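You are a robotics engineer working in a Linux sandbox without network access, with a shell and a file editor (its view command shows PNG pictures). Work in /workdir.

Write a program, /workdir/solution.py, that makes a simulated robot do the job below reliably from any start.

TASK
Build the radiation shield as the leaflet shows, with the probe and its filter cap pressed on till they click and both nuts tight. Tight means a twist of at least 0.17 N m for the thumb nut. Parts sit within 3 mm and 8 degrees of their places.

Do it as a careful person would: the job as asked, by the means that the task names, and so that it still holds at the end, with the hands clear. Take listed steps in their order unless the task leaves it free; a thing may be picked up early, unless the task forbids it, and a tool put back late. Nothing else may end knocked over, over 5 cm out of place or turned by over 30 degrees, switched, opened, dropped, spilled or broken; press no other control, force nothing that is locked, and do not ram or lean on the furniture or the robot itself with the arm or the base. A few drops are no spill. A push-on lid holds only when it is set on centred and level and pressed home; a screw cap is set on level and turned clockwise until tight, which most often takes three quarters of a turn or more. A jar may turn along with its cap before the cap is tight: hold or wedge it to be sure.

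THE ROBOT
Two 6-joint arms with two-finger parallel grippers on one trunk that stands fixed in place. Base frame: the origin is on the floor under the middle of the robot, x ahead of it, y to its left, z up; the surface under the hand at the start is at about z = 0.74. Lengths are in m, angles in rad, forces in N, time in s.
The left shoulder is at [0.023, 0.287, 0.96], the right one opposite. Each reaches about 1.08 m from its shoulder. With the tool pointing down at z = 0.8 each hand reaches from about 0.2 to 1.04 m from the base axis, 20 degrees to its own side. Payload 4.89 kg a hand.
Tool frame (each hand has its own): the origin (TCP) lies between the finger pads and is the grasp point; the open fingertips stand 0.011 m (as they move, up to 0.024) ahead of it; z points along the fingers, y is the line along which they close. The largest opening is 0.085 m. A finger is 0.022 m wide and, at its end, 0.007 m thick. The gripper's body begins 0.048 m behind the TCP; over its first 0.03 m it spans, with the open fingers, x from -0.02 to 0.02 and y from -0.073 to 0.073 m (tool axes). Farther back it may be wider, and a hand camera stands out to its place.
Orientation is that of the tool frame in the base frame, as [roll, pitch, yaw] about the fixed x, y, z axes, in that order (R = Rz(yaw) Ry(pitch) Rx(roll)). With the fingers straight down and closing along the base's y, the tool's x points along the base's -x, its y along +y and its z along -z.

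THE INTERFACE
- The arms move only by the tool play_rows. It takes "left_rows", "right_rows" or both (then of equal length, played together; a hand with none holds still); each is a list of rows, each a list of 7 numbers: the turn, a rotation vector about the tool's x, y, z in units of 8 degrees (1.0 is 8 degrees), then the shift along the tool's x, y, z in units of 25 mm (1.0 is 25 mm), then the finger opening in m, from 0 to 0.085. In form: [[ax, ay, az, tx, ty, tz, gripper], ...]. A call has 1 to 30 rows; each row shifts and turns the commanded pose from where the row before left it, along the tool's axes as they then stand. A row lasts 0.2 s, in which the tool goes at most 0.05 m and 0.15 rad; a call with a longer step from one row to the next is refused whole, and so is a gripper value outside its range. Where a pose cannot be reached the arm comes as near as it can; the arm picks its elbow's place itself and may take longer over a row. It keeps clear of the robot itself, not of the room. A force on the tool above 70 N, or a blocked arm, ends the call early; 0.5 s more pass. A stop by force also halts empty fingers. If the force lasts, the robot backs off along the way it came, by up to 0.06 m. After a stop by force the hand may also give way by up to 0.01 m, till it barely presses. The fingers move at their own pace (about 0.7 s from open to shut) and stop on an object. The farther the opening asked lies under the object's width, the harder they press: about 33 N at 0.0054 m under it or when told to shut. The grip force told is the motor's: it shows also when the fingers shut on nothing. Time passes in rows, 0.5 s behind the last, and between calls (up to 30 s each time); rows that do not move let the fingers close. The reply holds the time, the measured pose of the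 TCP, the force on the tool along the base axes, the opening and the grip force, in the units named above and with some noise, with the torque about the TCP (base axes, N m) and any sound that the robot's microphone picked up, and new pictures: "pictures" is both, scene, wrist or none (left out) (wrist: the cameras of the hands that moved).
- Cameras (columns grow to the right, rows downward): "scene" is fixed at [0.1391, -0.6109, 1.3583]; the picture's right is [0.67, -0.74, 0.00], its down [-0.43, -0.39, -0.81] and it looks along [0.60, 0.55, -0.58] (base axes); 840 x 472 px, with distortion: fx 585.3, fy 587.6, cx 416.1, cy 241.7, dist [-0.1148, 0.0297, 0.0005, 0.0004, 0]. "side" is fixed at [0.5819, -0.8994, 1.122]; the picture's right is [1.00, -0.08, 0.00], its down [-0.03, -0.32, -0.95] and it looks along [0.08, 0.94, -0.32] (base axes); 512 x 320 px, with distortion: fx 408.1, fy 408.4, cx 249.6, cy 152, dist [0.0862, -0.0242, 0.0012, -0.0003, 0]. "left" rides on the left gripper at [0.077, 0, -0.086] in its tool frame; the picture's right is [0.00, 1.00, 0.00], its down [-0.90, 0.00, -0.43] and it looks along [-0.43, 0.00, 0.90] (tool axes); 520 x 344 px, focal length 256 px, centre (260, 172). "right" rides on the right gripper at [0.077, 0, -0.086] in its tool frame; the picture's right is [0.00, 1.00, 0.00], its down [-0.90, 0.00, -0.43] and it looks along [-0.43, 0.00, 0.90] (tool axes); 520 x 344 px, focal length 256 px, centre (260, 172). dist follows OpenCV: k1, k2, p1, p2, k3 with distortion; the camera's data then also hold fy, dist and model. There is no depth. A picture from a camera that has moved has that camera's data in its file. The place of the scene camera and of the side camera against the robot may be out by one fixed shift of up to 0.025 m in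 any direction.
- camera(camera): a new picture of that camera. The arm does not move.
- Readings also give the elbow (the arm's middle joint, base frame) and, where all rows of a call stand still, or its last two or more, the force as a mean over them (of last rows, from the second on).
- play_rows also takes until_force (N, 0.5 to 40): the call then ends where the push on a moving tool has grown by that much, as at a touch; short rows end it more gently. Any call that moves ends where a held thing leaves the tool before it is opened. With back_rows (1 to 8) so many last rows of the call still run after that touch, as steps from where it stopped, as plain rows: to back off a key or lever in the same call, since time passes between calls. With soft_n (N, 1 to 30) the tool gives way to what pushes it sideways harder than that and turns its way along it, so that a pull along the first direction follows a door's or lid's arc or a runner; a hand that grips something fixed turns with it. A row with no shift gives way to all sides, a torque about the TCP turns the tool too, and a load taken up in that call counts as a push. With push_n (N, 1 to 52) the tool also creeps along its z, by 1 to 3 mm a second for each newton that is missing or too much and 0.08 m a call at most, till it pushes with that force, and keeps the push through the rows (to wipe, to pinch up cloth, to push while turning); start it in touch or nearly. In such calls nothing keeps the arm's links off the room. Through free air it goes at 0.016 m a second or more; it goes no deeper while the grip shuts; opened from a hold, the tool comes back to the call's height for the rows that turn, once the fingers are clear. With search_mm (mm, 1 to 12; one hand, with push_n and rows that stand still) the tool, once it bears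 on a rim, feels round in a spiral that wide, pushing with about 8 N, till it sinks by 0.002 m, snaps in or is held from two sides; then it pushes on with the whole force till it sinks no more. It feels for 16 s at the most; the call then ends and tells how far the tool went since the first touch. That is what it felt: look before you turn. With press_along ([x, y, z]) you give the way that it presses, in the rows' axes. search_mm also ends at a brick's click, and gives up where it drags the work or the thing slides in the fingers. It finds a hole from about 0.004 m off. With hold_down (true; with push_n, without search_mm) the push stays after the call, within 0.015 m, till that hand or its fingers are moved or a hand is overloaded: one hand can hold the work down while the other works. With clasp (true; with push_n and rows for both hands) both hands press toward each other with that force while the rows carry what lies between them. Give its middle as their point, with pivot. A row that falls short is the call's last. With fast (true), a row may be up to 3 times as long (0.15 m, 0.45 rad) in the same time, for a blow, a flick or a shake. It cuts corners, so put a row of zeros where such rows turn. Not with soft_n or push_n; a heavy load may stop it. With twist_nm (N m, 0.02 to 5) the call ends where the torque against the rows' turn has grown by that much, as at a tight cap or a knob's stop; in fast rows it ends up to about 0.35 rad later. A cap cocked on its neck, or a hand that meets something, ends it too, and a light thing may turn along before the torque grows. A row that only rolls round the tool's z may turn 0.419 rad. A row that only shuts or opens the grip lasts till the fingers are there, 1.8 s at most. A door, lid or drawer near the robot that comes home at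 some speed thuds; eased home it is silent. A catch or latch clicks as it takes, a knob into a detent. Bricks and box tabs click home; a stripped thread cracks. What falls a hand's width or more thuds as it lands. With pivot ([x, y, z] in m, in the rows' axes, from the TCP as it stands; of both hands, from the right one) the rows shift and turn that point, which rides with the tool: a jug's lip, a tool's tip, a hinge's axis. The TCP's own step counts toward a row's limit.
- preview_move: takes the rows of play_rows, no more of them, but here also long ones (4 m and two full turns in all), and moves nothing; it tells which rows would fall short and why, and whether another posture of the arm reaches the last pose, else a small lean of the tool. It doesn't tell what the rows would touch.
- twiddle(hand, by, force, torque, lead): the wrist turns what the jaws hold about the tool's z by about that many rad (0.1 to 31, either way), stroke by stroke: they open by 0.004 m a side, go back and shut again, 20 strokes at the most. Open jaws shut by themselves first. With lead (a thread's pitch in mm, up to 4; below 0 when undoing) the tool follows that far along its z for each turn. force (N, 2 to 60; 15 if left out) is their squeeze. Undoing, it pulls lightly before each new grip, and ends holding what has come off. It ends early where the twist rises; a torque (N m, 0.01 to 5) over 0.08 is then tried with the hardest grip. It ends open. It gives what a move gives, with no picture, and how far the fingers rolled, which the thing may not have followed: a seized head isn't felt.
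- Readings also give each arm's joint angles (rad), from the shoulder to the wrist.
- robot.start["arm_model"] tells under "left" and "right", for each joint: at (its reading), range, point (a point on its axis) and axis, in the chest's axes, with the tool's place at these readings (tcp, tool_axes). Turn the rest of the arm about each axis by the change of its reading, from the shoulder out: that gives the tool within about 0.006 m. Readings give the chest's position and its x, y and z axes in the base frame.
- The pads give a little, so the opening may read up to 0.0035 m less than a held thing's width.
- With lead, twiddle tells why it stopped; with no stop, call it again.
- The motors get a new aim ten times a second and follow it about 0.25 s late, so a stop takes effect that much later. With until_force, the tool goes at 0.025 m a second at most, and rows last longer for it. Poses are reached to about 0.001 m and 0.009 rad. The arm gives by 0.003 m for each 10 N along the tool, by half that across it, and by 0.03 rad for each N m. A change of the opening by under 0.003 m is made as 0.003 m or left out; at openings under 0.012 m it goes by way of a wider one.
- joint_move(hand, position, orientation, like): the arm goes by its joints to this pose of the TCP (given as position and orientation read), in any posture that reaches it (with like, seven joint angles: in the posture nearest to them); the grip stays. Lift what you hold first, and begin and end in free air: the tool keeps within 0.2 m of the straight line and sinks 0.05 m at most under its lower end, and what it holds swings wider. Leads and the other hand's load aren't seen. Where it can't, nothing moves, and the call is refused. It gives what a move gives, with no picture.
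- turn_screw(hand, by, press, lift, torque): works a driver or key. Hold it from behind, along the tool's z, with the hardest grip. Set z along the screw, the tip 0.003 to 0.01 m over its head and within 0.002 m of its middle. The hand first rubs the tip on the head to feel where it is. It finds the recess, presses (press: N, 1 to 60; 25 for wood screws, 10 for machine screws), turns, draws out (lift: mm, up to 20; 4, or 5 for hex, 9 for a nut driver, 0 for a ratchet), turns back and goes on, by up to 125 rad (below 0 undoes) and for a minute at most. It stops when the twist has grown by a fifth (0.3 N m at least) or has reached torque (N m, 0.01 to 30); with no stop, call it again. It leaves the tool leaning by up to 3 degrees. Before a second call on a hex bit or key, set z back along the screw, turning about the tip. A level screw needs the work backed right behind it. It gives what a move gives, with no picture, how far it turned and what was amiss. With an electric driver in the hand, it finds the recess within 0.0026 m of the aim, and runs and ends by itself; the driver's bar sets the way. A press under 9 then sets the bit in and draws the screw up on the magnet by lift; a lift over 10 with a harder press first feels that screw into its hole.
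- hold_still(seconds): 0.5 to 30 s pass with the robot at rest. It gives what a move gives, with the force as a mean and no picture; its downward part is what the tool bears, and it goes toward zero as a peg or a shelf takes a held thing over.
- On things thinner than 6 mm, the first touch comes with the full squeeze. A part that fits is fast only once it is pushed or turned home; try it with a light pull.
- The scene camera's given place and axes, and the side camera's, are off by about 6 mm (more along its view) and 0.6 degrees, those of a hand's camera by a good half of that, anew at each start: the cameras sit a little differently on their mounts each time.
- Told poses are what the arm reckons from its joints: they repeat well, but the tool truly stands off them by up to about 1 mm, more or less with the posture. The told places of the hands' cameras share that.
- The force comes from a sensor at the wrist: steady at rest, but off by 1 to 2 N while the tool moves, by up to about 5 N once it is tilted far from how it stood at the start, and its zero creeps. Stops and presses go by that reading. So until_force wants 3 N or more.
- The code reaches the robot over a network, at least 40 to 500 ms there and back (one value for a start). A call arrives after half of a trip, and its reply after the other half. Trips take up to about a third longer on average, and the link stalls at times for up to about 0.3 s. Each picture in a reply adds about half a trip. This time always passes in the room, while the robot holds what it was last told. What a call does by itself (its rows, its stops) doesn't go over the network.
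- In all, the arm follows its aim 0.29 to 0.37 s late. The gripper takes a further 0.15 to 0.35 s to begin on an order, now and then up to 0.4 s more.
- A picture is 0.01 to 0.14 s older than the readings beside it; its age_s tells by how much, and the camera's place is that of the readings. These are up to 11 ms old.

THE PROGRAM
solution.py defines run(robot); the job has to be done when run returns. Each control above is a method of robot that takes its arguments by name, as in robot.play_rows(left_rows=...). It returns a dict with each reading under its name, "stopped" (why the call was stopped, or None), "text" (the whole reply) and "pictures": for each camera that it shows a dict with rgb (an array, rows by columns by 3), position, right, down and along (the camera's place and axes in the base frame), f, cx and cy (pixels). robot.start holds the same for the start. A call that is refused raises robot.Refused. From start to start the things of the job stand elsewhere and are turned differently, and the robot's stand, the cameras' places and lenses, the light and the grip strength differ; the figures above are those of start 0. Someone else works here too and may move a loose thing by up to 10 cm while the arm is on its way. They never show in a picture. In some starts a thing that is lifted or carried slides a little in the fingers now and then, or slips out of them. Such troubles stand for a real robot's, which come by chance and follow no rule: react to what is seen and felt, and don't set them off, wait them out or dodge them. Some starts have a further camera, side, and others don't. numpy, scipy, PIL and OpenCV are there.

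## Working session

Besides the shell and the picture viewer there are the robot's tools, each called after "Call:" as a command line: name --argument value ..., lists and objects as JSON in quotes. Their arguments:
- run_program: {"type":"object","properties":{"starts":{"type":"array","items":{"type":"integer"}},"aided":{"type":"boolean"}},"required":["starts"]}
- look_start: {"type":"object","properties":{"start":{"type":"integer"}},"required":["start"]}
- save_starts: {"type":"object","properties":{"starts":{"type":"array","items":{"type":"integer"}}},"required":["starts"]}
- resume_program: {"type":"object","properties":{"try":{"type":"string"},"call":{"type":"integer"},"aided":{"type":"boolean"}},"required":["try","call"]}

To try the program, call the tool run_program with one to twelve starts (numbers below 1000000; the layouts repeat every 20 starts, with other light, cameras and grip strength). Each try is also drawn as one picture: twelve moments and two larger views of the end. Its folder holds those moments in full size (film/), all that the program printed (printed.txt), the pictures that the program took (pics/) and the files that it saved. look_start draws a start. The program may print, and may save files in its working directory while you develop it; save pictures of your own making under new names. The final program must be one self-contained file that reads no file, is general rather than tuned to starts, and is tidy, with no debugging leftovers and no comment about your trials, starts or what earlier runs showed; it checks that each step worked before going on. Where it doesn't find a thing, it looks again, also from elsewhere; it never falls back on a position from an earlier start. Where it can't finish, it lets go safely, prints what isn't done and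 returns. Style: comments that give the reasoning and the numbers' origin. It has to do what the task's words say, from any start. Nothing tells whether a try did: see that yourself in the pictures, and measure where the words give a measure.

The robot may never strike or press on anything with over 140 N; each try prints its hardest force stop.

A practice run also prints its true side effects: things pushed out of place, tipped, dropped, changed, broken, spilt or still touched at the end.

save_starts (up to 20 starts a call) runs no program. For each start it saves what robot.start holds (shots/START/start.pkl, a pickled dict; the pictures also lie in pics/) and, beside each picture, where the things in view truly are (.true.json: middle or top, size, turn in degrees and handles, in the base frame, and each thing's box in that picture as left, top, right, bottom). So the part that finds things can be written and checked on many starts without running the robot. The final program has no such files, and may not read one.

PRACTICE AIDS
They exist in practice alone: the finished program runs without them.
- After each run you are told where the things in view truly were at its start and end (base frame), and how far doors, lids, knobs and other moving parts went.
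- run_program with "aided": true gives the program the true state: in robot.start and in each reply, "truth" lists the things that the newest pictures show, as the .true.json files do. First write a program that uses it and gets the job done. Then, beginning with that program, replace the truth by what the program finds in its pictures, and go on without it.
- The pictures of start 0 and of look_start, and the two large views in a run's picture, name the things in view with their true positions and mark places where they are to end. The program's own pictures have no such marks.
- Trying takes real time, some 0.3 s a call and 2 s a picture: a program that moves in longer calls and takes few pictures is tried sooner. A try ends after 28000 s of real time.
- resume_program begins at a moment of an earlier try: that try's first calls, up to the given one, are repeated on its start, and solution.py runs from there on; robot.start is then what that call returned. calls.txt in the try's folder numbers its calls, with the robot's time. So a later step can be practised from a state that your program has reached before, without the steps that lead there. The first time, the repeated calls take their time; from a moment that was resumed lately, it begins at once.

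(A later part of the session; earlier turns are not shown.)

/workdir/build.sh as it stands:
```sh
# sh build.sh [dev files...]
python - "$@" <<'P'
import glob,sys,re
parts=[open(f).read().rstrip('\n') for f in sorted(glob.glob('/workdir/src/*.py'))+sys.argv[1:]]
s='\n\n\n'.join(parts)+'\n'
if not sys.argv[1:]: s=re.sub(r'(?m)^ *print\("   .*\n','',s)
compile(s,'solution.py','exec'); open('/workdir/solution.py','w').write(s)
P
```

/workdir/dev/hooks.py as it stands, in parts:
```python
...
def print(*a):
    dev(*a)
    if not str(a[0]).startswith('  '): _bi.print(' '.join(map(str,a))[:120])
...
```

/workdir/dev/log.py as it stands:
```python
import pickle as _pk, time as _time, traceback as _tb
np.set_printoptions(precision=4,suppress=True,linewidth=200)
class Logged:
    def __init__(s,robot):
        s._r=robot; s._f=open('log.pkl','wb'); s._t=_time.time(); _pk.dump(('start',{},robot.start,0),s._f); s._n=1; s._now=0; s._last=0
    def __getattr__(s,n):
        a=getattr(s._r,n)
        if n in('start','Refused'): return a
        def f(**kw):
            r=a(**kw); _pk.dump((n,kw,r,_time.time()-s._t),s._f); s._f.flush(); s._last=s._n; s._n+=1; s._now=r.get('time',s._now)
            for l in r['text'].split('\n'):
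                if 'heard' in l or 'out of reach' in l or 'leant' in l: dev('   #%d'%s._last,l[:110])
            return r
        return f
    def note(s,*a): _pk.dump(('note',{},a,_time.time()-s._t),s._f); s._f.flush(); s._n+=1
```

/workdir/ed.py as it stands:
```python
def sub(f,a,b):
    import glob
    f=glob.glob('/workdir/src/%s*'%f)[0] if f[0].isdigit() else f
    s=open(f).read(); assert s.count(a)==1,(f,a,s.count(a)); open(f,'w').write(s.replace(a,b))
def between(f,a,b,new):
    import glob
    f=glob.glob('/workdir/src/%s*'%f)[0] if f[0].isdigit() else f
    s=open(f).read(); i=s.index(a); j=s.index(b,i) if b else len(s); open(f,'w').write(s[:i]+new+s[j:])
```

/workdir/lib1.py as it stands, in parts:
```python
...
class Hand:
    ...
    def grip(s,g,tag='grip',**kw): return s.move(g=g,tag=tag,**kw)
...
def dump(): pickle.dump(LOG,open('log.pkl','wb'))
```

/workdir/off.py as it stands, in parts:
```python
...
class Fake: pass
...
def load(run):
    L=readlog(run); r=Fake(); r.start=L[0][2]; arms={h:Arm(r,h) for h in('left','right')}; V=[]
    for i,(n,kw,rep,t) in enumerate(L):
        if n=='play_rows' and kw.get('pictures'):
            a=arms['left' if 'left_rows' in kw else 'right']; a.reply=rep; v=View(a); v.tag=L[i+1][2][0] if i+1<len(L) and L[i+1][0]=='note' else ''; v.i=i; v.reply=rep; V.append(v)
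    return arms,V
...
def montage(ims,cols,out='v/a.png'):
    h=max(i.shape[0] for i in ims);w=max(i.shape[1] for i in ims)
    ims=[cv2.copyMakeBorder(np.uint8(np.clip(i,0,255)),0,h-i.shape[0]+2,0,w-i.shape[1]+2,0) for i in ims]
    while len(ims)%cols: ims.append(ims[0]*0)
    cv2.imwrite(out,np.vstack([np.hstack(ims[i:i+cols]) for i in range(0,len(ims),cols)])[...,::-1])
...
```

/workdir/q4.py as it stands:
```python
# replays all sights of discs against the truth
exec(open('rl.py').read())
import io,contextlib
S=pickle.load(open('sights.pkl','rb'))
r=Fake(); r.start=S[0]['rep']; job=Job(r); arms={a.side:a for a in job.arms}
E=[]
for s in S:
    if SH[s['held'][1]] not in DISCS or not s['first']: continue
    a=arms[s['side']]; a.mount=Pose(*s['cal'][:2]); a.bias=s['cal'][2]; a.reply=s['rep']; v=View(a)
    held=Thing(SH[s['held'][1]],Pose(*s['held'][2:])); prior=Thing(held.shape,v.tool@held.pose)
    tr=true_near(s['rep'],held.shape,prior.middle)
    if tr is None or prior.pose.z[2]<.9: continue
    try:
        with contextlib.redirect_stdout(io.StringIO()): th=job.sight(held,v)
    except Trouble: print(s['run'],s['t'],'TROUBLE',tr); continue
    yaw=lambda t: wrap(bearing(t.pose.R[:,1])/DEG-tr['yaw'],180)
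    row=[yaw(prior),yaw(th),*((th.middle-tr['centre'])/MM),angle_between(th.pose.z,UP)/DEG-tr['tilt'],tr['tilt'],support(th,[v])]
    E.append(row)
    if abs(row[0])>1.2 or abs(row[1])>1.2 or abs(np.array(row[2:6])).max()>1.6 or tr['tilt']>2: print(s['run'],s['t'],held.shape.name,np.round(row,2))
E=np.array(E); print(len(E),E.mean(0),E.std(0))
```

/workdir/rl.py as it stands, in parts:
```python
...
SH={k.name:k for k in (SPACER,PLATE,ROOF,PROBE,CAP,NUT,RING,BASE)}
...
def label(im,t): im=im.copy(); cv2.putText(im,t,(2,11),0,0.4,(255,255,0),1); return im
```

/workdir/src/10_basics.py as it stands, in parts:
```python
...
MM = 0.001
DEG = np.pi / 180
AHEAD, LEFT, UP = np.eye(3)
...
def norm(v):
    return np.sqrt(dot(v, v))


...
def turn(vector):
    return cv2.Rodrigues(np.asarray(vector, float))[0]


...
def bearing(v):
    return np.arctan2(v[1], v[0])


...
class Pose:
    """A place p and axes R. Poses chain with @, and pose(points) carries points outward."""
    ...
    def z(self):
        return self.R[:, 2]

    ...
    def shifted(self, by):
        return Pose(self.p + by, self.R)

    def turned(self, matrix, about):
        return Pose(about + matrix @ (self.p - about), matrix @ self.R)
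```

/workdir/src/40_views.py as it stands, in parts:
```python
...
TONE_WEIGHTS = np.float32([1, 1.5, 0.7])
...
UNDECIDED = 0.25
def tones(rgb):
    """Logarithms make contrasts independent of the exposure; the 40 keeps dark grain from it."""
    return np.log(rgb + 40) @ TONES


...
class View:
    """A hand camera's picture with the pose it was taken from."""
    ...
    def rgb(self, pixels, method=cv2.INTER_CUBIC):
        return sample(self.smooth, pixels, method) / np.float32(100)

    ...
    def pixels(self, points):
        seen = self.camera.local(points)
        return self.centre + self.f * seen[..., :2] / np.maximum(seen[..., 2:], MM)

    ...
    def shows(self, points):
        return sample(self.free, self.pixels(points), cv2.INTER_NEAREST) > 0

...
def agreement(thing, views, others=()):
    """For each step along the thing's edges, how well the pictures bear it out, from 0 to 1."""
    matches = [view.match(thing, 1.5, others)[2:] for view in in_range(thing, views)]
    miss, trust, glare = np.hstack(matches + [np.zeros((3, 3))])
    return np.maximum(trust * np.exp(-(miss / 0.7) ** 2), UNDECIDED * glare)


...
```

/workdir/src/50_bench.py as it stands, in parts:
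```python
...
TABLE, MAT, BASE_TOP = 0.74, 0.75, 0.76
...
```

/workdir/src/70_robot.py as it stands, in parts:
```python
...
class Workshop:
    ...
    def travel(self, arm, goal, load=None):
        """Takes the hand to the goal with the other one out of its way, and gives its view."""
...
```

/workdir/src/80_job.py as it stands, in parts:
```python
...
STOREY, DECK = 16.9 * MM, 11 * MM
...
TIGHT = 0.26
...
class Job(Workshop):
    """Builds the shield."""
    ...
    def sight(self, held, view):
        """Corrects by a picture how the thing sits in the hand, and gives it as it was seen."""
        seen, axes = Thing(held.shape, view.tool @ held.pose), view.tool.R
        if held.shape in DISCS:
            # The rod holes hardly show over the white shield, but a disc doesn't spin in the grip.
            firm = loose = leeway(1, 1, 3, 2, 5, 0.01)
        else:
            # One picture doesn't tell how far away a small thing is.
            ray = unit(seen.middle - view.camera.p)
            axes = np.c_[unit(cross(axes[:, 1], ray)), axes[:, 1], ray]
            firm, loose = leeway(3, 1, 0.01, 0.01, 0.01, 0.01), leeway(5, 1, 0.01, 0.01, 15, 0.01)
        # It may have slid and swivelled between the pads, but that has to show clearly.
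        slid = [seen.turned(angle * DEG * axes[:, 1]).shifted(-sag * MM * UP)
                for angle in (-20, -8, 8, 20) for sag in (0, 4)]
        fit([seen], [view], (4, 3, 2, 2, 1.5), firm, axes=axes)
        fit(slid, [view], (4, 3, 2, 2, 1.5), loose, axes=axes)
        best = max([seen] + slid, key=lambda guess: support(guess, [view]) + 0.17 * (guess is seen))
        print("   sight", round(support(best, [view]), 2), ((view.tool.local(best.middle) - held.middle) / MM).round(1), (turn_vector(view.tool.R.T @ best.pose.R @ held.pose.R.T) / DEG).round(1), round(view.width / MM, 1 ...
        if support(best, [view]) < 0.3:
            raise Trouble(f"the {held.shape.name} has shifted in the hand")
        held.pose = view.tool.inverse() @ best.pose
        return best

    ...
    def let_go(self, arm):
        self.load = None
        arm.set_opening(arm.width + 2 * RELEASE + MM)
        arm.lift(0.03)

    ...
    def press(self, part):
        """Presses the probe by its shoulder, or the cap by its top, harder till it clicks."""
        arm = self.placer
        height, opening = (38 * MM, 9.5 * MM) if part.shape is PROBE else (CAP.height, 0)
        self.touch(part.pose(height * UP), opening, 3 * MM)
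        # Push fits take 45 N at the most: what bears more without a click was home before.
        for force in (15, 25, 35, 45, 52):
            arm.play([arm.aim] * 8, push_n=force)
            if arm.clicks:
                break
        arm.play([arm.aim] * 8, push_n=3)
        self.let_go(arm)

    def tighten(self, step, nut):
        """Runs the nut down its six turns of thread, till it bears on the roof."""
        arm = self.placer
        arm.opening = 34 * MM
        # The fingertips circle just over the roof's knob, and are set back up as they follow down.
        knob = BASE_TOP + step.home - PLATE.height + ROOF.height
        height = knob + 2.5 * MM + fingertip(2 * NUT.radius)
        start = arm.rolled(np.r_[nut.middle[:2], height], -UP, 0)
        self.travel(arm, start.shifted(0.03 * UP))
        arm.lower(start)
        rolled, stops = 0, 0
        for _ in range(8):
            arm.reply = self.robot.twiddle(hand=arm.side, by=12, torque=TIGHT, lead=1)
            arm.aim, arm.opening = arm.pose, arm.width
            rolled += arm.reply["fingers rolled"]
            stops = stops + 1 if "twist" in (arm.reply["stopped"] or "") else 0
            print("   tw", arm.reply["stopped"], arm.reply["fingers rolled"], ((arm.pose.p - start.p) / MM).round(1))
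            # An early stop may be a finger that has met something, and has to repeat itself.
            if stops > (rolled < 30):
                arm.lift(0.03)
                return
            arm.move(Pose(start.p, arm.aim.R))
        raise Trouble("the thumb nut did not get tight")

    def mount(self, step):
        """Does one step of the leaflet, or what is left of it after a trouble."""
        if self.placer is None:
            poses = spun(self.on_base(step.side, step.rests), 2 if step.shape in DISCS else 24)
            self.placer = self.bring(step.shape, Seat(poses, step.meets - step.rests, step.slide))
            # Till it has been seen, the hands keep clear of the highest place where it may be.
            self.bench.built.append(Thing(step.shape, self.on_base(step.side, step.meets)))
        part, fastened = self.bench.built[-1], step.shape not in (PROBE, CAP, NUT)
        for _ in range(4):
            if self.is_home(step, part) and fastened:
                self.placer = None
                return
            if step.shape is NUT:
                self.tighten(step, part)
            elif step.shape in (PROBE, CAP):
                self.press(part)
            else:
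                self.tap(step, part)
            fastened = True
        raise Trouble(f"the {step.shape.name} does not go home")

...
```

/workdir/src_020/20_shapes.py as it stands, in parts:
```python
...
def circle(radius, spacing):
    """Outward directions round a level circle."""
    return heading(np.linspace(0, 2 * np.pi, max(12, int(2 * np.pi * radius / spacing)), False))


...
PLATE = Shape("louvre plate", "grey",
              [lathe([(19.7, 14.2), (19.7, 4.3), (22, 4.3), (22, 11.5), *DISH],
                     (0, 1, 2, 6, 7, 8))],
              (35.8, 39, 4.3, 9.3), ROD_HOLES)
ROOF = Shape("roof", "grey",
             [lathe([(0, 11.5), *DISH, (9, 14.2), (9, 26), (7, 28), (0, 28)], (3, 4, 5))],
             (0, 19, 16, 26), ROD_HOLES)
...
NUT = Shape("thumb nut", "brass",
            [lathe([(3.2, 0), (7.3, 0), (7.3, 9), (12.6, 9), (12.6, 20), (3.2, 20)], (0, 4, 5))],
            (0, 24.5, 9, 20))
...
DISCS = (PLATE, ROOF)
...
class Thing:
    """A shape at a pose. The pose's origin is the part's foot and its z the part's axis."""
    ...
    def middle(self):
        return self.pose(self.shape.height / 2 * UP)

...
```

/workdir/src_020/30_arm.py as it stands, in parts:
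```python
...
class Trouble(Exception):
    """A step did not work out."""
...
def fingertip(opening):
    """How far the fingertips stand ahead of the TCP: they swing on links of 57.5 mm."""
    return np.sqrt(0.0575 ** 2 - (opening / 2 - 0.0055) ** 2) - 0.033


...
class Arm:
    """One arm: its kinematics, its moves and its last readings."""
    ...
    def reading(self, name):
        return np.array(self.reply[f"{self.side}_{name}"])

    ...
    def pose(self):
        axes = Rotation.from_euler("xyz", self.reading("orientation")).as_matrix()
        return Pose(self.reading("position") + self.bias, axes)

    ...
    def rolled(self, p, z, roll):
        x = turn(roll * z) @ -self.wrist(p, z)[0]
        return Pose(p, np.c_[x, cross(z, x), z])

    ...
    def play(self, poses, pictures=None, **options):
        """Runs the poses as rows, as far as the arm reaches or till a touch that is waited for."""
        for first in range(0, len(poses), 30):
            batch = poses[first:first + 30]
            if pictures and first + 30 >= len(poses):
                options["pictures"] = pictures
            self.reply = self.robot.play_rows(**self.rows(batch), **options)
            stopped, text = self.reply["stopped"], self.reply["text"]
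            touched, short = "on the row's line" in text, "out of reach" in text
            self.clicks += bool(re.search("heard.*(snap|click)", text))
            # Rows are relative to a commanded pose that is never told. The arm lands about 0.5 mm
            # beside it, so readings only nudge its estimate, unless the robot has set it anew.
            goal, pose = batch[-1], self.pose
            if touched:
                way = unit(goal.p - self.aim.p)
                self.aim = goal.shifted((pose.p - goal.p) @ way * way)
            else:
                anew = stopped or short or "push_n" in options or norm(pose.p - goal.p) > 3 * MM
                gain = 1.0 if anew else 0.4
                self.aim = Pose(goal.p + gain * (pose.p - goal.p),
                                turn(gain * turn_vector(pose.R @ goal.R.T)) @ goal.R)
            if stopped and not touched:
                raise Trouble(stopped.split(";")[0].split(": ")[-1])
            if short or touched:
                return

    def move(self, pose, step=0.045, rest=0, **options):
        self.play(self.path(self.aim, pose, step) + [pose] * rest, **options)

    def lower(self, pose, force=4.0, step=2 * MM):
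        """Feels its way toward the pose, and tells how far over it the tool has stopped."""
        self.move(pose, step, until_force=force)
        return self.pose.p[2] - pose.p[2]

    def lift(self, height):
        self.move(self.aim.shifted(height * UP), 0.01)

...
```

```bash
cd /workdir; ls runs/020_start514; ls runs/020_start514/pics | tail -8; tail -82 runs/020_start514/calls.txt | cut -c1-170
```

```text
calls.txt
film
film.png
pics
printed.txt
solution.py
462_right.json
462_right.png
463_right.json
463_right.png
469_right.json
469_right.png
470_right.json
470_right.png
329 1178.8 s play_rows
330 1180.6 s play_rows
331 1185.7 s play_rows
332 1187.1 s play_rows
333 1188.3 s play_rows
334 1191.3 s play_rows
335 1193.4 s play_rows
336 1195.2 s play_rows
337 1199.0 s play_rows
338 1202.3 s play_rows
339 1206.5 s play_rows
340 1210.8 s play_rows
341 1255.0 s twiddle
342 1256.2 s play_rows
343 1307.8 s twiddle
344 1309.1 s play_rows
345 1361.4 s twiddle
346 1362.6 s play_rows
347 1400.5 s twiddle
348 1401.7 s play_rows
349 1404.2 s twiddle
350 1405.4 s play_rows
351 1407.9 s twiddle
352 1409.1 s play_rows
353 1411.6 s twiddle
354 1412.8 s play_rows
355 1415.3 s twiddle
356 1416.5 s play_rows
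357 1420.9 s play_rows
358 1424.3 s play_rows
359 1428.5 s play_rows
360 1432.8 s play_rows
361 1448.7 s twiddle
362 1449.9 s play_rows
363 1462.9 s twiddle
364 1464.8 s play_rows
365 1469.1 s play_rows
366 1472.5 s play_rows
367 1477.3 s play_rows
368 1480.6 s play_rows
369 1488.2 s play_rows
370 1490.0 s play_rows
371 1492.8 s play_rows
372 1494.7 s play_rows
373 1501.8 s play_rows
374 1503.0 s play_rows
375 1504.5 s play_rows
376 1505.7 s play_rows
377 1508.9 s play_rows
378 1510.3 s play_rows
379 1512.1 s play_rows
380 1515.0 s play_rows
381 1519.6 s play_rows
382 1523.8 s play_rows
383 1528.1 s play_rows
384 1571.3 s twiddle
385 1572.5 s play_rows
386 1625.1 s twiddle
387 1626.3 s play_rows
388 1678.5 s twiddle
389 1679.7 s play_rows
390 1705.9 s twiddle
391 1707.1 s play_rows
392 1709.6 s twiddle
393 1710.8 s play_rows
394 1713.3 s twiddle
395 1714.6 s play_rows
396 1717.1 s twiddle
397 1718.3 s play_rows
398 1720.8 s twiddle
399 1722.0 s play_rows
400 1725.6 s play_rows
401 1728.9 s play_rows
402 1733.0 s play_rows
403 1737.3 s play_rows
404 1750.8 s twiddle
405 1752.0 s play_rows
406 1765.0 s twiddle
407 1766.8 s play_rows
408 1770.8 s play_rows
409 1774.2 s play_rows
410 1779.2 s play_rows
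```

```bash
cd /workdir && sed -n 36,66p runs/020_start513/calls.txt | cut -c1-220
```

```text
36 119.5 s play_rows
37 122.4 s play_rows
38 126.5 s play_rows
39 130.1 s play_rows
40 165.0 s play_rows
41 170.5 s play_rows
42 175.2 s play_rows
43 179.8 s play_rows
44 181.5 s play_rows
45 184.2 s play_rows
46 185.9 s play_rows
47 192.9 s play_rows
48 199.8 s play_rows
49 201.3 s play_rows
50 202.6 s play_rows
51 203.7 s play_rows
52 206.5 s play_rows
53 208.0 s play_rows
54 209.7 s play_rows
55 214.6 s play_rows
56 220.4 s play_rows
57 223.8 s play_rows
58 227.7 s play_rows
59 230.2 s play_rows
60 232.7 s play_rows
61 233.9 s play_rows
62 240.2 s play_rows
63 245.9 s play_rows
64 249.3 s play_rows
65 253.3 s play_rows
66 255.8 s play_rows
```

```bash
cd /workdir && cat > solution.py <<'E'
def run(robot):
    print('\n'.join(l for l in robot.start['text'].split('\n') if not l.startswith('chest')))
    for c in ('scene','right','left'): robot.camera(camera=c)
E
ls runs/020_start513/pics/*.png | sed -n 36,56p | xargs -n1 basename | tr '\n' ' '
```

```text
055_left.png 056_left.png 058_left.png 061_right.png 062_right.png 064_right.png 072_right.png 078_right.png 080_right.png 081_right.png 087_right.png 089_right.png 090_right.png 097_right.png 099_right.png 100_right.png 101_right.png 103_right.png 109_right.png 115_right.png 116_right.png 
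```

Call:
resume_program --try "020_start513" --call 61 --aided true

```text
start 513: the program ran to its end; ended at 235 s after 3 calls; force stops 1, the hardest at 70 N; side effects: shield probe is still touched; picture: runs/021_start513/film.png
truly, at the start (base frame, m): rod spacer middle [0.916, -0.049, 0.757], turned 136.0 degrees; rod spacer middle [0.762, -0.143, 0.757], turned -109.0 degrees; louvre plate middle [0.728, 0.361, 0.755], turned -164.0 degrees; rod spacer middle [0.629, -0.325, 0.757], turned -123.0 degrees; rod spacer middle [0.761, -0.222, 0.757], turned 32.0 degrees; louvre plate middle [0.649, -0.033, 0.757], turned -173.0 degrees; rod spacer middle [0.824, -0.259, 0.757], turned -15.0 degrees; rod spacer middle [0.659, -0.285, 0.757], turned 139.0 degrees; louvre plate middle [0.925, 0.287, 0.757], turned -1.0 degrees; rod spacer middle [0.779, -0.275, 0.757], turned -81.0 degrees; rod spacer middle [0.925, -0.196, 0.757], turned -58.0 degrees; louvre plate middle [0.802, 0.138, 0.757], turned 112.0 degrees; rod spacer middle [0.624, -0.364, 0.757], turned 58.0 degrees; rod spacer middle [0.742, -0.391, 0.747], turned 93.0 degrees; shield roof middle [0.845, -0.17, 0.763], turned -90.0 degrees; air probe middle [0.887, -0.274, 0.758], turned 132.0 degrees
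truly, at the end (base frame, m): rod spacer middle [0.916, -0.049, 0.757], turned 136.0 degrees; rod spacer middle [0.762, -0.143, 0.757], turned -109.0 degrees; louvre plate middle [0.728, 0.361, 0.755], turned -164.0 degrees; rod spacer middle [0.629, -0.325, 0.757], turned -123.0 degrees; rod spacer middle [0.761, -0.222, 0.757], turned 32.0 degrees; louvre plate middle [0.649, -0.033, 0.757], turned -173.0 degrees; rod spacer middle [0.824, -0.259, 0.757], turned -15.0 degrees; rod spacer middle [0.659, -0.285, 0.757], turned 139.0 degrees; louvre plate middle [0.925, 0.287, 0.757], turned -1.0 degrees; rod spacer middle [0.779, -0.275, 0.757], turned -81.0 degrees; rod spacer middle [0.925, -0.196, 0.757], turned -58.0 degrees; louvre plate middle [0.802, 0.138, 0.757], turned 112.0 degrees; rod spacer middle [0.624, -0.364, 0.757], turned 58.0 degrees; rod spacer middle [0.742, -0.391, 0.747], turned 93.0 degrees; shield roof middle [0.845, -0.17, 0.763], turned -90.0 degrees; air probe middle [0.8, -0.01, 0.786], turned -91.0 degrees
time: 233.9
left_position: [0.3596, 0.5499, 1.0496]
left_orientation: [3.142, 0.002, -3.142]
left_force: [0.2, 0.1, -0.1]
left_mean force: [0.39, -0.16, -0.27]
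left_ft_torque: [-0.02, 0.04, 0.01]
left_width: 0.0851
left_grasp_force: 0.1
left_joint angles: [-0.831, -0.466, 0.0, 2.161, 1.695, 1.571, -0.831]
left_elbow: [-0.064, 0.2739, 1.3399]
right_position: [0.8011, -0.009, 0.8235]
right_orientation: [-3.14, 0.0, -1.574]
right_force: [-1.7, 0.5, 3.6]
right_mean force: [-2.5, -0.42, 25.79]
right_ft_torque: [-0.08, 0.06, 0.0]
right_width: 0.0095
right_grasp_force: 0.7
right_joint angles: [0.347, 1.021, 0.0, 0.852, 1.874, 1.573, -1.218]
right_elbow: [0.398, -0.2899, 1.1819]
right joints allow a turn about the tool's z of: [4.189, -1.745]
heard: snap
stops so far: 1, the hardest at 70 N
stopped in row 3 (right hand): the force on the tool passed its limit at 70 N (the readings are from after the stop); the commanded pose is now the measured one
```

```bash
cd /workdir && cat > solution.py <<'E'
def show(r): print('\n'.join(l for l in r['text'].split('\n') if not l.startswith(('chest','left','right_elbow'))),'\n')
def run(robot):
    show(robot.start)
    for c in ('scene','right'): robot.camera(camera=c)
    show(robot.twiddle(hand='right', by=12, torque=0.26, lead=1))
    robot.camera(camera='right')
    show(robot.twiddle(hand='right', by=12, torque=0.26, lead=1))
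    robot.camera(camera='right')
E
```

```text
(no output)
```

Call:
resume_program --try "020_start514" --call 347 --aided true

```text
start 514: the program ran to its end; ended at 1407 s after 6 calls; force stops 0; side effects: shield nut is still touched; picture: runs/022_start514/film.png
truly, at the start (base frame, m): rod spacer middle [0.493, -0.304, 0.746], turned 90.0 degrees; rod spacer middle [0.821, 0.114, 0.757], turned 36.0 degrees; louvre plate middle [0.569, 0.313, 0.757], turned -179.0 degrees; rod spacer middle [0.57, -0.291, 0.757], turned 166.0 degrees; rod spacer middle [0.566, -0.227, 0.757], turned 118.0 degrees; louvre plate middle [0.553, 0.105, 0.757], turned -109.0 degrees; rod spacer middle [0.546, -0.418, 0.747], turned 83.0 degrees; rod spacer middle [0.524, -0.265, 0.757], turned 14.0 degrees; louvre plate middle [0.767, 0.236, 0.757], turned -126.0 degrees; rod spacer middle [0.538, -0.175, 0.757], turned 114.0 degrees; rod spacer middle [0.65, -0.2, 0.757], turned -15.0 degrees; louvre plate middle [0.545, -0.048, 0.757], turned -179.0 degrees; rod spacer middle [0.654, -0.245, 0.757], turned -39.0 degrees; rod spacer middle [0.594, -0.41, 0.747], turned 134.0 degrees; shield roof middle [0.745, -0.17, 0.763], turned -90.0 degrees; air probe middle [0.531, -0.208, 0.758], turned 10.0 degrees
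truly, at the end (base frame, m): rod spacer middle [0.7, -0.044, 0.767], turned -23.0 degrees; louvre plate middle [0.701, -0.011, 0.821], turned 90.0 degrees; rod spacer middle [0.7, -0.044, 0.835], turned 132.0 degrees; louvre plate middle [0.701, -0.011, 0.77], turned -90.0 degrees; louvre plate middle [0.7, -0.011, 0.787], turned 90.0 degrees; rod spacer middle [0.7, 0.023, 0.801], turned 142.0 degrees; rod spacer middle [0.7, -0.044, 0.801], turned 12.0 degrees; louvre plate middle [0.7, -0.01, 0.804], turned -90.0 degrees; rod spacer middle [0.7, 0.023, 0.784], turned 2.0 degrees; shield roof middle [0.701, -0.011, 0.844], turned -90.0 degrees; air probe middle [0.7, -0.01, 0.787], turned -89.0 degrees; filter cap middle [0.7, -0.01, 0.81], turned -168.0 degrees; thumb nut middle [0.7, -0.044, 0.855], turned 39.0 degrees; thumb nut middle [0.778, -0.384, 0.75], turned 127.0 degrees; shield base middle [0.7, -0.011, 0.805], turned -90.0 degrees; radiation shield kit board middle [0.67, -0.01, 0.751], turned -90.0 degrees
time: 1400.5
right_position: [0.6986, -0.0428, 0.8884]
right_orientation: [-3.105, 0.023, -1.976]
right_force: [-1.4, 1.6, -0.4]
right_mean force: [-1.34, 2.03, 0.88]
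right_ft_torque: [-0.23, -0.19, -0.01]
right_width: 0.0
right_grasp_force: 28.5
right_joint angles: [0.354, 0.672, 0.0, 1.337, 2.053, 1.58, -0.812]
fingers rolled: 2.583
strokes: 3
stopped: the grip shut on nothing 

time: 1403.9
right_position: [0.6986, -0.0428, 0.8884]
right_orientation: [-3.105, 0.023, -1.976]
right_force: [-1.3, 1.4, -0.1]
right_mean force: [-1.15, 1.76, -0.17]
right_ft_torque: [-0.21, -0.17, -0.01]
right_width: 0.0
right_grasp_force: 28.9
right_joint angles: [0.354, 0.672, 0.0, 1.337, 2.053, 1.58, -0.812]
fingers rolled: 0.0
strokes: 0
stopped: the jaws are shut, and hold nothing 

time: 1406.8
right_position: [0.6986, -0.0428, 0.8884]
right_orientation: [-3.105, 0.023, -1.976]
right_force: [-1.0, 1.7, -0.3]
right_mean force: [-1.16, 1.76, -0.16]
right_ft_torque: [-0.24, -0.12, -0.01]
right_width: 0.0
right_grasp_force: 28.1
right_joint angles: [0.354, 0.672, 0.0, 1.337, 2.053, 1.58, -0.812]
fingers rolled: 0.0
strokes: 0
stopped: the jaws are shut, and hold nothing
```

```bash
cd /workdir && cat > dev/exp3.py <<'E'
def run(robot):
    arm=Arm(robot,'right')
    knob = BASE_TOP + 5*STOREY - PLATE.height + ROOF.height
    for over in (2.5,1.2,2.5,1.2,3.5,0.5,-0.3,2.5,1.2):
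        arm.opening=0.034; arm.lift(0.02)
        start=arm.rolled(np.r_[0.7003,-0.0435,knob+over*MM+fingertip(2*NUT.radius)],-UP,0)
        arm.move(start.shifted(0.02*UP),rest=3); s=arm.lower(start)
        for k in range(2):
            arm.reply=robot.twiddle(hand='right',by=4,torque=TIGHT,lead=1); arm.aim,arm.opening=arm.pose,arm.width
            print(over,round(s/MM,1),arm.reply['stopped'],arm.reply['fingers rolled'],arm.reply['strokes'],((arm.pose.p-start.p)/MM).round(1),arm.width,[(t['centre'],t['yaw']) for t in robot.camera(camera='right')['truth'] if t['name']=='thumb nut'][:1])
            if arm.width<.01: break
            arm.move(Pose(start.p, arm.aim.R))
E
sh build.sh dev/exp3.py
```

```text
(no output)
```

Call:
resume_program --try "020_start514" --call 347 --aided true

```text
start 514: the program ran to its end; ended at 1709 s after 77 calls; force stops 0; side effects: none; picture: runs/023_start514/film.png
truly, at the start (base frame, m): rod spacer middle [0.493, -0.304, 0.746], turned 90.0 degrees; rod spacer middle [0.821, 0.114, 0.757], turned 36.0 degrees; louvre plate middle [0.569, 0.313, 0.757], turned -179.0 degrees; rod spacer middle [0.57, -0.291, 0.757], turned 166.0 degrees; rod spacer middle [0.566, -0.227, 0.757], turned 118.0 degrees; louvre plate middle [0.553, 0.105, 0.757], turned -109.0 degrees; rod spacer middle [0.546, -0.418, 0.747], turned 83.0 degrees; rod spacer middle [0.524, -0.265, 0.757], turned 14.0 degrees; louvre plate middle [0.767, 0.236, 0.757], turned -126.0 degrees; rod spacer middle [0.538, -0.175, 0.757], turned 114.0 degrees; rod spacer middle [0.65, -0.2, 0.757], turned -15.0 degrees; louvre plate middle [0.545, -0.048, 0.757], turned -179.0 degrees; rod spacer middle [0.654, -0.245, 0.757],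 turned -39.0 degrees; rod spacer middle [0.594, -0.41, 0.747], turned 134.0 degrees; shield roof middle [0.745, -0.17, 0.763], turned -90.0 degrees; air probe middle [0.531, -0.208, 0.758], turned 10.0 degrees
truly, at the end (base frame, m): louvre plate middle [0.701, -0.011, 0.821], turned 89.0 degrees; louvre plate middle [0.701, -0.011, 0.77], turned -90.0 degrees; louvre plate middle [0.7, -0.01, 0.787], turned 89.0 degrees; louvre plate middle [0.7, -0.01, 0.804], turned -90.0 degrees; shield roof middle [0.701, -0.011, 0.844], turned -91.0 degrees; thumb nut middle [0.7, -0.043, 0.855], turned 27.0 degrees; thumb nut middle [0.778, -0.384, 0.75], turned 127.0 degrees; shield base middle [0.7, -0.01, 0.805], turned -90.0 degrees; radiation shield kit board middle [0.67, -0.01, 0.751], turned -90.0 degrees; radiation shield leaflet middle [0.996, -0.05, 0.873], turned -81.0 degrees
2.5 0.2 the twist at the wrist rose to the torque asked for 0.454 2 [0.  0.  0.3] 0.0371 [([0.7, -0.043, 0.855], 37.0)]
2.5 0.2 the twist at the wrist rose to the torque asked for 0.0 2 [0.  0.  0.4] 0.0354 [([0.7, -0.043, 0.855], 32.0)]
1.2 0.4 the twist at the wrist rose to the torque asked for 0.0 2 [0.  0.2 0.4] 0.0364 [([0.7, -0.043, 0.855], 31.0)]
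1.2 0.4 the twist at the wrist rose to the torque asked for 0.0 2 [0.  0.2 0.6] 0.0364 [([0.7, -0.043, 0.855], 31.0)]
2.5 0.3 the twist at the wrist rose to the torque asked for 0.0 2 [-0.2  0.   0.4] 0.0364 [([0.7, -0.043, 0.855], 31.0)]
2.5 0.3 the twist at the wrist rose to the torque asked for 0.0 2 [-0.2  0.1  0.6] 0.0364 [([0.7, -0.043, 0.855], 30.0)]
1.2 0.1 the twist at the wrist rose to the torque asked for 0.0 2 [0.3 0.2 0.2] 0.0364 [([0.7, -0.043, 0.855], 30.0)]
1.2 0.1 the twist at the wrist rose to the torque asked for 0.0 2 [0.3 0.3 0.3] 0.036 [([0.7, -0.043, 0.855], 30.0)]
3.5 0.3 the grip shut on nothing 0.0 0 [-0.4 -0.1  2.1] 0.0 [([0.7, -0.043, 0.855], 30.0)]
0.5 0.3 the twist at the wrist rose to the torque asked for 0.0 2 [0.  0.2 0.4] 0.0364 [([0.7, -0.043, 0.855], 30.0)]
0.5 0.3 the twist at the wrist rose to the torque asked for 0.0 2 [0.  0.3 0.5] 0.036 [([0.7, -0.043, 0.855], 29.0)]
-0.3 0.4 the twist at the wrist rose to the torque asked for 0.0 2 [-0.5  0.2  0.4] 0.036 [([0.7, -0.043, 0.855], 29.0)]
-0.3 0.4 the twist at the wrist rose to the torque asked for 0.0 2 [0.3 0.3 0.7] 0.036 [([0.7, -0.043, 0.855], 29.0)]
2.5 0.4 the twist at the wrist rose to the torque asked for 0.0 2 [0.1 0.3 0.4] 0.036 [([0.7, -0.043, 0.855], 28.0)]
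2.5 0.4 the twist at the wrist rose to the torque asked for 0.0 2 [0.  0.3 0.2] 0.036 [([0.7, -0.043, 0.855], 28.0)]
1.2 -0.2 the twist at the wrist rose to the torque asked for 0.0 2 [ 0.1  0.3 -0.5] 0.036 [([0.7, -0.043, 0.855], 28.0)]
1.2 -0.2 the twist at the wrist rose to the torque asked for 0.0 2 [ 0.1  0.3 -0.4] 0.036 [([0.7, -0.043, 0.855], 27.0)]
```

```bash
cd /workdir && cat runs/020_start505/pics/$(ls runs/020_start505/pics | grep json | tail -1); for s in 505 507; do ls runs/020_start$s/pics/*.png | xargs -n1 basename | tail -56 | tr '\n' ' ' | sed 's/.png//g; s/_right/r/g; s/_left/l/g'; echo; done
```

```text
{"position": [0.3765, -0.1626, 1.0052], "right": [-0.0858, 0.9963, -0.0002], "down": [0.7004, 0.0604, 0.7112], "along": [0.7086, 0.0608, -0.703], "f": 256.5, "cx": 260.0, "cy": 172.0, "age_s": 0.136}349r 353r 360r 361r 362r 363r 364r 368r 375r 376r 377r 378r 379r 384r 389r 420r 425l 426l 427l 428l 429l 430l 432l 433l 435r 436r 437r 438r 439r 440r 441r 442r 443r 444r 445r 451r 457r 458r 459r 460r 461r 465r 471r 473r 474r 486r 487r 488r 489r 490r 495r 501r 502r 503r 515r 516r 
348r 352r 359r 360r 361r 362r 363r 367r 373r 374r 375r 377r 378r 382r 387r 417r 422l 423l 424l 425l 426l 427l 428l 429l 431r 433r 434r 435r 436r 437r 438r 439r 440r 441r 442r 446r 455r 456r 457r 458r 459r 463r 469r 470r 471r 484r 485r 486r 487r 488r 493r 499r 500r 501r 513r 514r 
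```

```bash
cd /workdir && cat > q1.py <<'E'
exec(open('rl.py').read())
ims=[]
for s,ns in ((505,(379,384,389,451,457)),(507,(378,382,387,446,455))):
    for n in ns:
        f=f'runs/020_start{s}/pics/{n}_right'; j=json.load(open(f+'.json')); print(s,n,j['position'],round(bearing(j['right'])/DEG,1))
        ims.append(label(cv2.resize(cv2.imread(f+'.png')[60:344,110:410,::-1],None,fx=1.15,fy=1.15,interpolation=cv2.INTER_CUBIC),f'{s} {n}'))
montage(ims,5)
E
python q1.py
```

```text
505 379 [0.453, -0.2674, 0.9192] 89.7
505 384 [0.4995, -0.1883, 0.9878] 179.7
505 389 [0.4994, -0.1864, 0.9875] 179.7
505 451 [0.5192, -0.1848, 0.988] -165.1
505 457 [0.3517, -0.0114, 1.0255] 84.9
507 378 [0.4603, -0.1799, 0.9193] 102.2
507 382 [0.4229, -0.01, 0.987] 89.9
507 387 [0.4238, -0.0105, 0.9884] 89.9
507 446 [0.4343, 0.0284, 0.988] 60.1
507 455 [0.361, 0.0892, 1.018] 84.9
```

View /workdir/v/a.png

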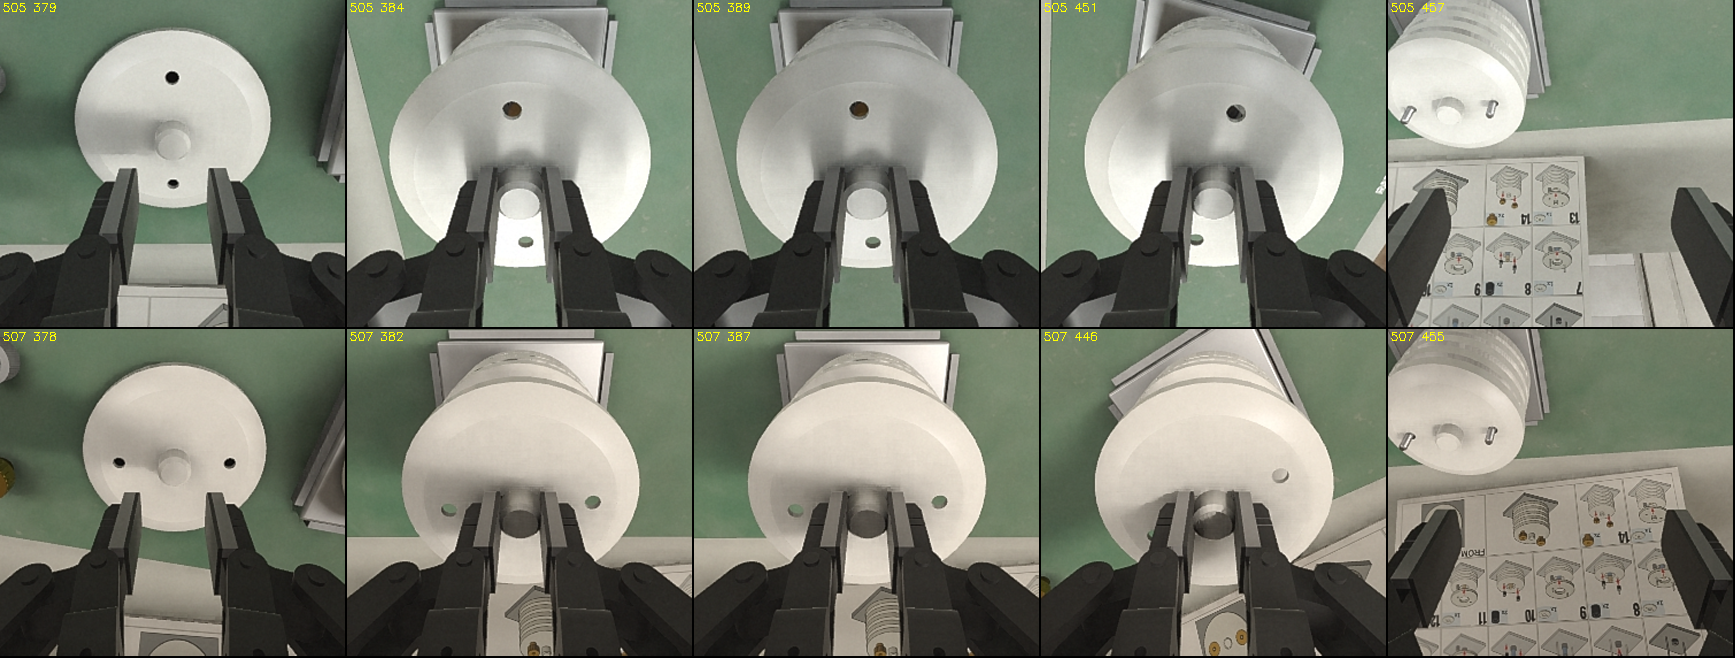

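```bash
cd /workdir && cat > q5.py <<'E'
exec(open('rl.py').read())
import io,contextlib
S=pickle.load(open('sights.pkl','rb'))
r=Fake(); r.start=S[0]['rep']; job=Job(r); arms={a.side:a for a in job.arms}
A=np.arange(-24,25); C=[];C2=[]; N=[]
for s in S:
    if SH[s['held'][1]] not in DISCS or not s['first']: continue
    a=arms[s['side']]; a.mount=Pose(*s['cal'][:2]); a.bias=s['cal'][2]; a.reply=s['rep']; v=View(a)
    held=Thing(SH[s['held'][1]],Pose(*s['held'][2:])); prior=Thing(held.shape,v.tool@held.pose)
    if prior.pose.z[2]<.9: continue
    with contextlib.redirect_stdout(io.StringIO()): th=job.sight(held,v)
    C.append([(agreement(th.turned(x*DEG*th.pose.z),[v])-.25).sum() for x in A]); N.append((s['run'],s['t'],held.shape.name))
    ways=circle(0,1); c=[]
    for x in A:
        P=th.pose@Pose(R=turn(x*DEG*UP)); H=th.shape.holes[:,None,(0,1,4)]
        i,o=(P(H+rr*MM*ways) for rr in (2.6,4.4))
        d=norm((tones(v.rgb(v.pixels(i)))-tones(v.rgb(v.pixels(o))))*TONE_WEIGHTS)
        c.append((np.sqrt(d)*v.shows(o)).sum()/max(v.shows(o).sum(),6))
    C2.append(c)
pickle.dump((A,np.array(C),np.array(C2),N),open('v/spin.pkl','wb'))
E
python q5.py; cat > q6.py <<'E'
import pickle,numpy as np
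np.set_printoptions(precision=2,suppress=True,linewidth=190)
A,C,C2,N=pickle.load(open('v/spin.pkl','rb')); roof=np.array([n[2]=='roof' for n in N])
for M,bs in ((C,(0,3,5,8,12)),(C2,(0,.02,.04,.06,.1))):
  for b in bs:
    out=[]
    for off in (0,2,-2,3,-3,5,-5,8,-8):
        w=abs(A-off)<=12; e=A[w][(M[:,w]+b*(A[w]==off)).argmax(1)]
        out.append('%d:%d/%d'%(off,(abs(e[~roof])>1).sum(),(abs(e[roof])>1).sum()))
    print(b,*out)
print(len(N),roof.sum())
E
python q6.py
```

```text
0 0:7/0 2:7/0 -2:7/0 3:7/0 -3:7/0 5:7/0 -5:7/0 8:7/0 -8:7/0
3 0:3/0 2:19/0 -2:16/0 3:10/0 -3:10/0 5:8/0 -5:7/0 8:8/0 -8:8/0
5 0:1/0 2:44/0 -2:33/0 3:18/0 -3:15/0 5:11/0 -5:14/0 8:9/0 -8:12/0
8 0:0/0 2:66/3 -2:74/1 3:44/0 -3:46/0 5:21/0 -5:24/0 8:17/0 -8:18/0
12 0:0/0 2:109/4 -2:108/3 3:80/1 -3:84/0 5:60/0 -5:58/0 8:51/0 -8:48/0
0 0:13/0 2:13/0 -2:13/0 3:13/0 -3:14/0 5:13/0 -5:15/0 8:13/0 -8:15/0
0.02 0:10/0 2:21/0 -2:15/0 3:13/0 -3:14/0 5:13/0 -5:15/0 8:13/0 -8:15/0
0.04 0:9/0 2:32/0 -2:32/0 3:17/0 -3:14/0 5:13/0 -5:15/0 8:13/0 -8:15/0
0.06 0:7/0 2:45/0 -2:47/1 3:20/0 -3:18/0 5:14/0 -5:15/0 8:13/0 -8:15/0
0.1 0:4/0 2:69/7 -2:73/6 3:32/0 -3:26/0 5:17/0 -5:18/0 8:15/0 -8:16/0
146 28
```

```bash
cd /workdir && python - <<'E'
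from ed import *
sub('80','''            # The rod holes hardly show over the white shield, but a disc doesn't spin in the grip.
''','')
sub('80','''        print("   sight",''','''        if held.shape in DISCS:
            # Only the rod holes tell its spin, and they are faint over the white shield.
            spins = [best] + [best.turned(angle * DEG * best.pose.z) for angle in range(-12, 13)]
            scores = np.array([np.sum(agreement(spin, [view]) - UNDECIDED) for spin in spins])
            if scores.max() > scores[0] + 6:                   # a fifth of a hole's rim
                best = spins[scores.argmax()]
        print("   sight",''')
between('80','''        # The fingertips circle just over''','    def mount(','''        # The fingertips have to circle over the roof's knob, which leaves them 6 mm of the nut's
        # head. A hard grip needs 5 mm, so they are set back up after each 0.6 mm that they follow.
        knob = BASE_TOP + step.home - PLATE.height + ROOF.height
        height = knob + 1.1 * MM + fingertip(2 * NUT.radius)
        start = arm.rolled(np.r_[nut.middle[:2], height], -UP, 0)
        self.travel(arm, start.shifted(0.03 * UP))
        arm.lower(start)
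        rolled, stops = 0, 0
        for _ in range(20):
            arm.reply = self.robot.twiddle(hand=arm.side, by=4, torque=TIGHT, lead=1)
            arm.aim, arm.opening = arm.pose, arm.width
            rolled += arm.reply["fingers rolled"]
            stops = stops + 1 if "rose to the torque" in (arm.reply["stopped"] or "") else 0
            print("   tw", arm.reply["stopped"], arm.reply["fingers rolled"], ((arm.pose.p - start.p) / MM).round(1), arm.width)
            if arm.width < NUT.radius:
                raise Trouble("the fingers slid off the thumb nut")
            # An early stop may be a finger that has met something, and has to repeat itself.
            if stops > (rolled < 30):
                arm.lift(0.03)
                return
            arm.move(Pose(start.p, arm.aim.R))
        raise Trouble("the thumb nut did not get tight")

''')
E
python q4.py; grep -h " tw " runs/01[4589]_*/dev.txt | sed 's/^ *[0-9]* *tw //; s/ [-0-9.]* \[.*//' | sort | uniq -c
cat > dev/exp3.py <<'E'
def run(robot):
    arm=Arm(robot,'right'); print(arm.pose.p,arm.width)
    arm.lower(arm.aim.shifted(-0.028*UP)); print(arm.pose.p,arm.reading('force'))
    for force,step in ((12,1),(20,1),(28,1),(36,1),(40,1),(40,2),(40,3)):
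        t=arm.reply['time']
        arm.lower(arm.aim.shifted(-0.028*UP),force,step*MM)
        print(force,step,round(arm.reply['time']-t,1),arm.pose.p,arm.reading('force'),arm.width,arm.clicks,(arm.reply['stopped'] or '')[:70])
E
sh build.sh dev/exp3.py
```

```text
019_118 902.2 louvre plate [ 0.27 -0.22 -0.87  0.28  0.45 -1.12  9.    0.53]
019_409 448.5 louvre plate [-0.31 -0.55 -0.28  0.97  0.18  0.32  5.    0.7 ]
146 [ 0.02  0.01 -0.15  0.22  0.15  0.19  0.42  0.71] [0.36 0.37 0.41 0.48 0.41 0.38 0.99 0.08]
    204 None
     68 the twist at the wrist rose to the torque asked for
```

Call:
resume_program --try "020_start513" --call 57 --aided true

```text
start 513: the program ran to its end; ended at 257 s after 8 calls; force stops 0; side effects: shield probe is still touched; picture: runs/024_start513/film.png
truly, at the start (base frame, m): rod spacer middle [0.916, -0.049, 0.757], turned 136.0 degrees; rod spacer middle [0.762, -0.143, 0.757], turned -109.0 degrees; louvre plate middle [0.728, 0.361, 0.755], turned -164.0 degrees; rod spacer middle [0.629, -0.325, 0.757], turned -123.0 degrees; rod spacer middle [0.761, -0.222, 0.757], turned 32.0 degrees; louvre plate middle [0.649, -0.033, 0.757], turned -173.0 degrees; rod spacer middle [0.824, -0.259, 0.757], turned -15.0 degrees; rod spacer middle [0.659, -0.285, 0.757], turned 139.0 degrees; louvre plate middle [0.925, 0.287, 0.757], turned -1.0 degrees; rod spacer middle [0.779, -0.275, 0.757], turned -81.0 degrees; rod spacer middle [0.925, -0.196, 0.757], turned -58.0 degrees; louvre plate middle [0.802, 0.138, 0.757], turned 112.0 degrees; rod spacer middle [0.624, -0.364, 0.757], turned 58.0 degrees; rod spacer middle [0.742, -0.391, 0.747], turned 93.0 degrees; shield roof middle [0.845,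 -0.17, 0.763], turned -90.0 degrees; air probe middle [0.887, -0.274, 0.758], turned 132.0 degrees
truly, at the end (base frame, m): rod spacer middle [0.916, -0.049, 0.757], turned 136.0 degrees; rod spacer middle [0.762, -0.143, 0.757], turned -109.0 degrees; louvre plate middle [0.728, 0.361, 0.755], turned -164.0 degrees; rod spacer middle [0.629, -0.325, 0.757], turned -123.0 degrees; rod spacer middle [0.761, -0.222, 0.757], turned 32.0 degrees; louvre plate middle [0.649, -0.033, 0.757], turned -173.0 degrees; rod spacer middle [0.824, -0.259, 0.757], turned -15.0 degrees; rod spacer middle [0.659, -0.285, 0.757], turned 139.0 degrees; louvre plate middle [0.925, 0.287, 0.757], turned -1.0 degrees; rod spacer middle [0.779, -0.275, 0.757], turned -81.0 degrees; rod spacer middle [0.925, -0.196, 0.757], turned -58.0 degrees; louvre plate middle [0.802, 0.138, 0.757], turned 112.0 degrees; rod spacer middle [0.624, -0.364, 0.757], turned 58.0 degrees; rod spacer middle [0.742, -0.391, 0.747], turned 93.0 degrees; shield roof middle [0.845, -0.17, 0.763], turned -90.0 degrees; air probe middle [0.801, -0.009, 0.786], turned -90.0 degrees
[ 0.8004 -0.0093  0.8553] 0.0095
[ 0.8004 -0.0092  0.8303] [-0.2 -0.2  1. ]
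12 1 2.8 [ 0.8007 -0.0088  0.8289] [-0.5 -0.2  1.7] 0.0095 0 stopped in row 11 (right hand): the force on the tool changed by as mu
20 1 3.7 [ 0.8008 -0.0092  0.8279] [0.2 1.  1.8] 0.0095 0 stopped in row 15 (right hand): the force on the tool changed by as mu
28 1 5.3 [ 0.8009 -0.0089  0.8237] [-1.6 -0.6  2.9] 0.0095 1 stopped in row 23 (right hand): the force on the tool changed by as mu
36 1 5.3 [ 0.8008 -0.009   0.8237] [-0.7  0.5  3.3] 0.0095 1 stopped in row 23 (right hand): the force on the tool changed by as mu
40 1 5.9 [ 0.801  -0.0088  0.8237] [-0.9  0.5  2.8] 0.0095 1 stopped in row 26 (right hand): the force on the tool changed by as mu
40 2 3.5 [ 0.8011 -0.0088  0.8237] [-1.6 -0.4  4.3] 0.0095 1 stopped in row 14 (right hand): the force on the tool changed by as mu
40 3 2.8 [ 0.8012 -0.0089  0.8237] [-0.7 -0.7  3.4] 0.0095 1 stopped in row 10 (right hand): the force on the tool changed by as mu
```

```bash
cd /workdir && python - <<'E'
from ed import *
between('80','''        # Push fits take 45 N''','    def tighten(','''        # The arm gives like a spring, 30 mm for 50 N, and its stop comes about 3 N late for each mm
        # of a row. Push fits take 45 N at the most: what bears more in silence was home before.
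        for force, step in ((15, 2), (25, 2), (35, 2), (40, 3), (40, 5)):
            arm.lower(arm.aim.shifted(-0.045 * UP), force, step * MM)
            print("   press", force, step, (arm.pose.p / MM).round(1), arm.reading("force"), arm.width)
            if arm.clicks:
                break
        self.let_go(arm)

''')
sub('30','''stopped or short or "push_n" in options or norm''','''stopped or short or norm''')
E
sh build.sh dev/log.py dev/hooks.py
```

```text
(no output)
```

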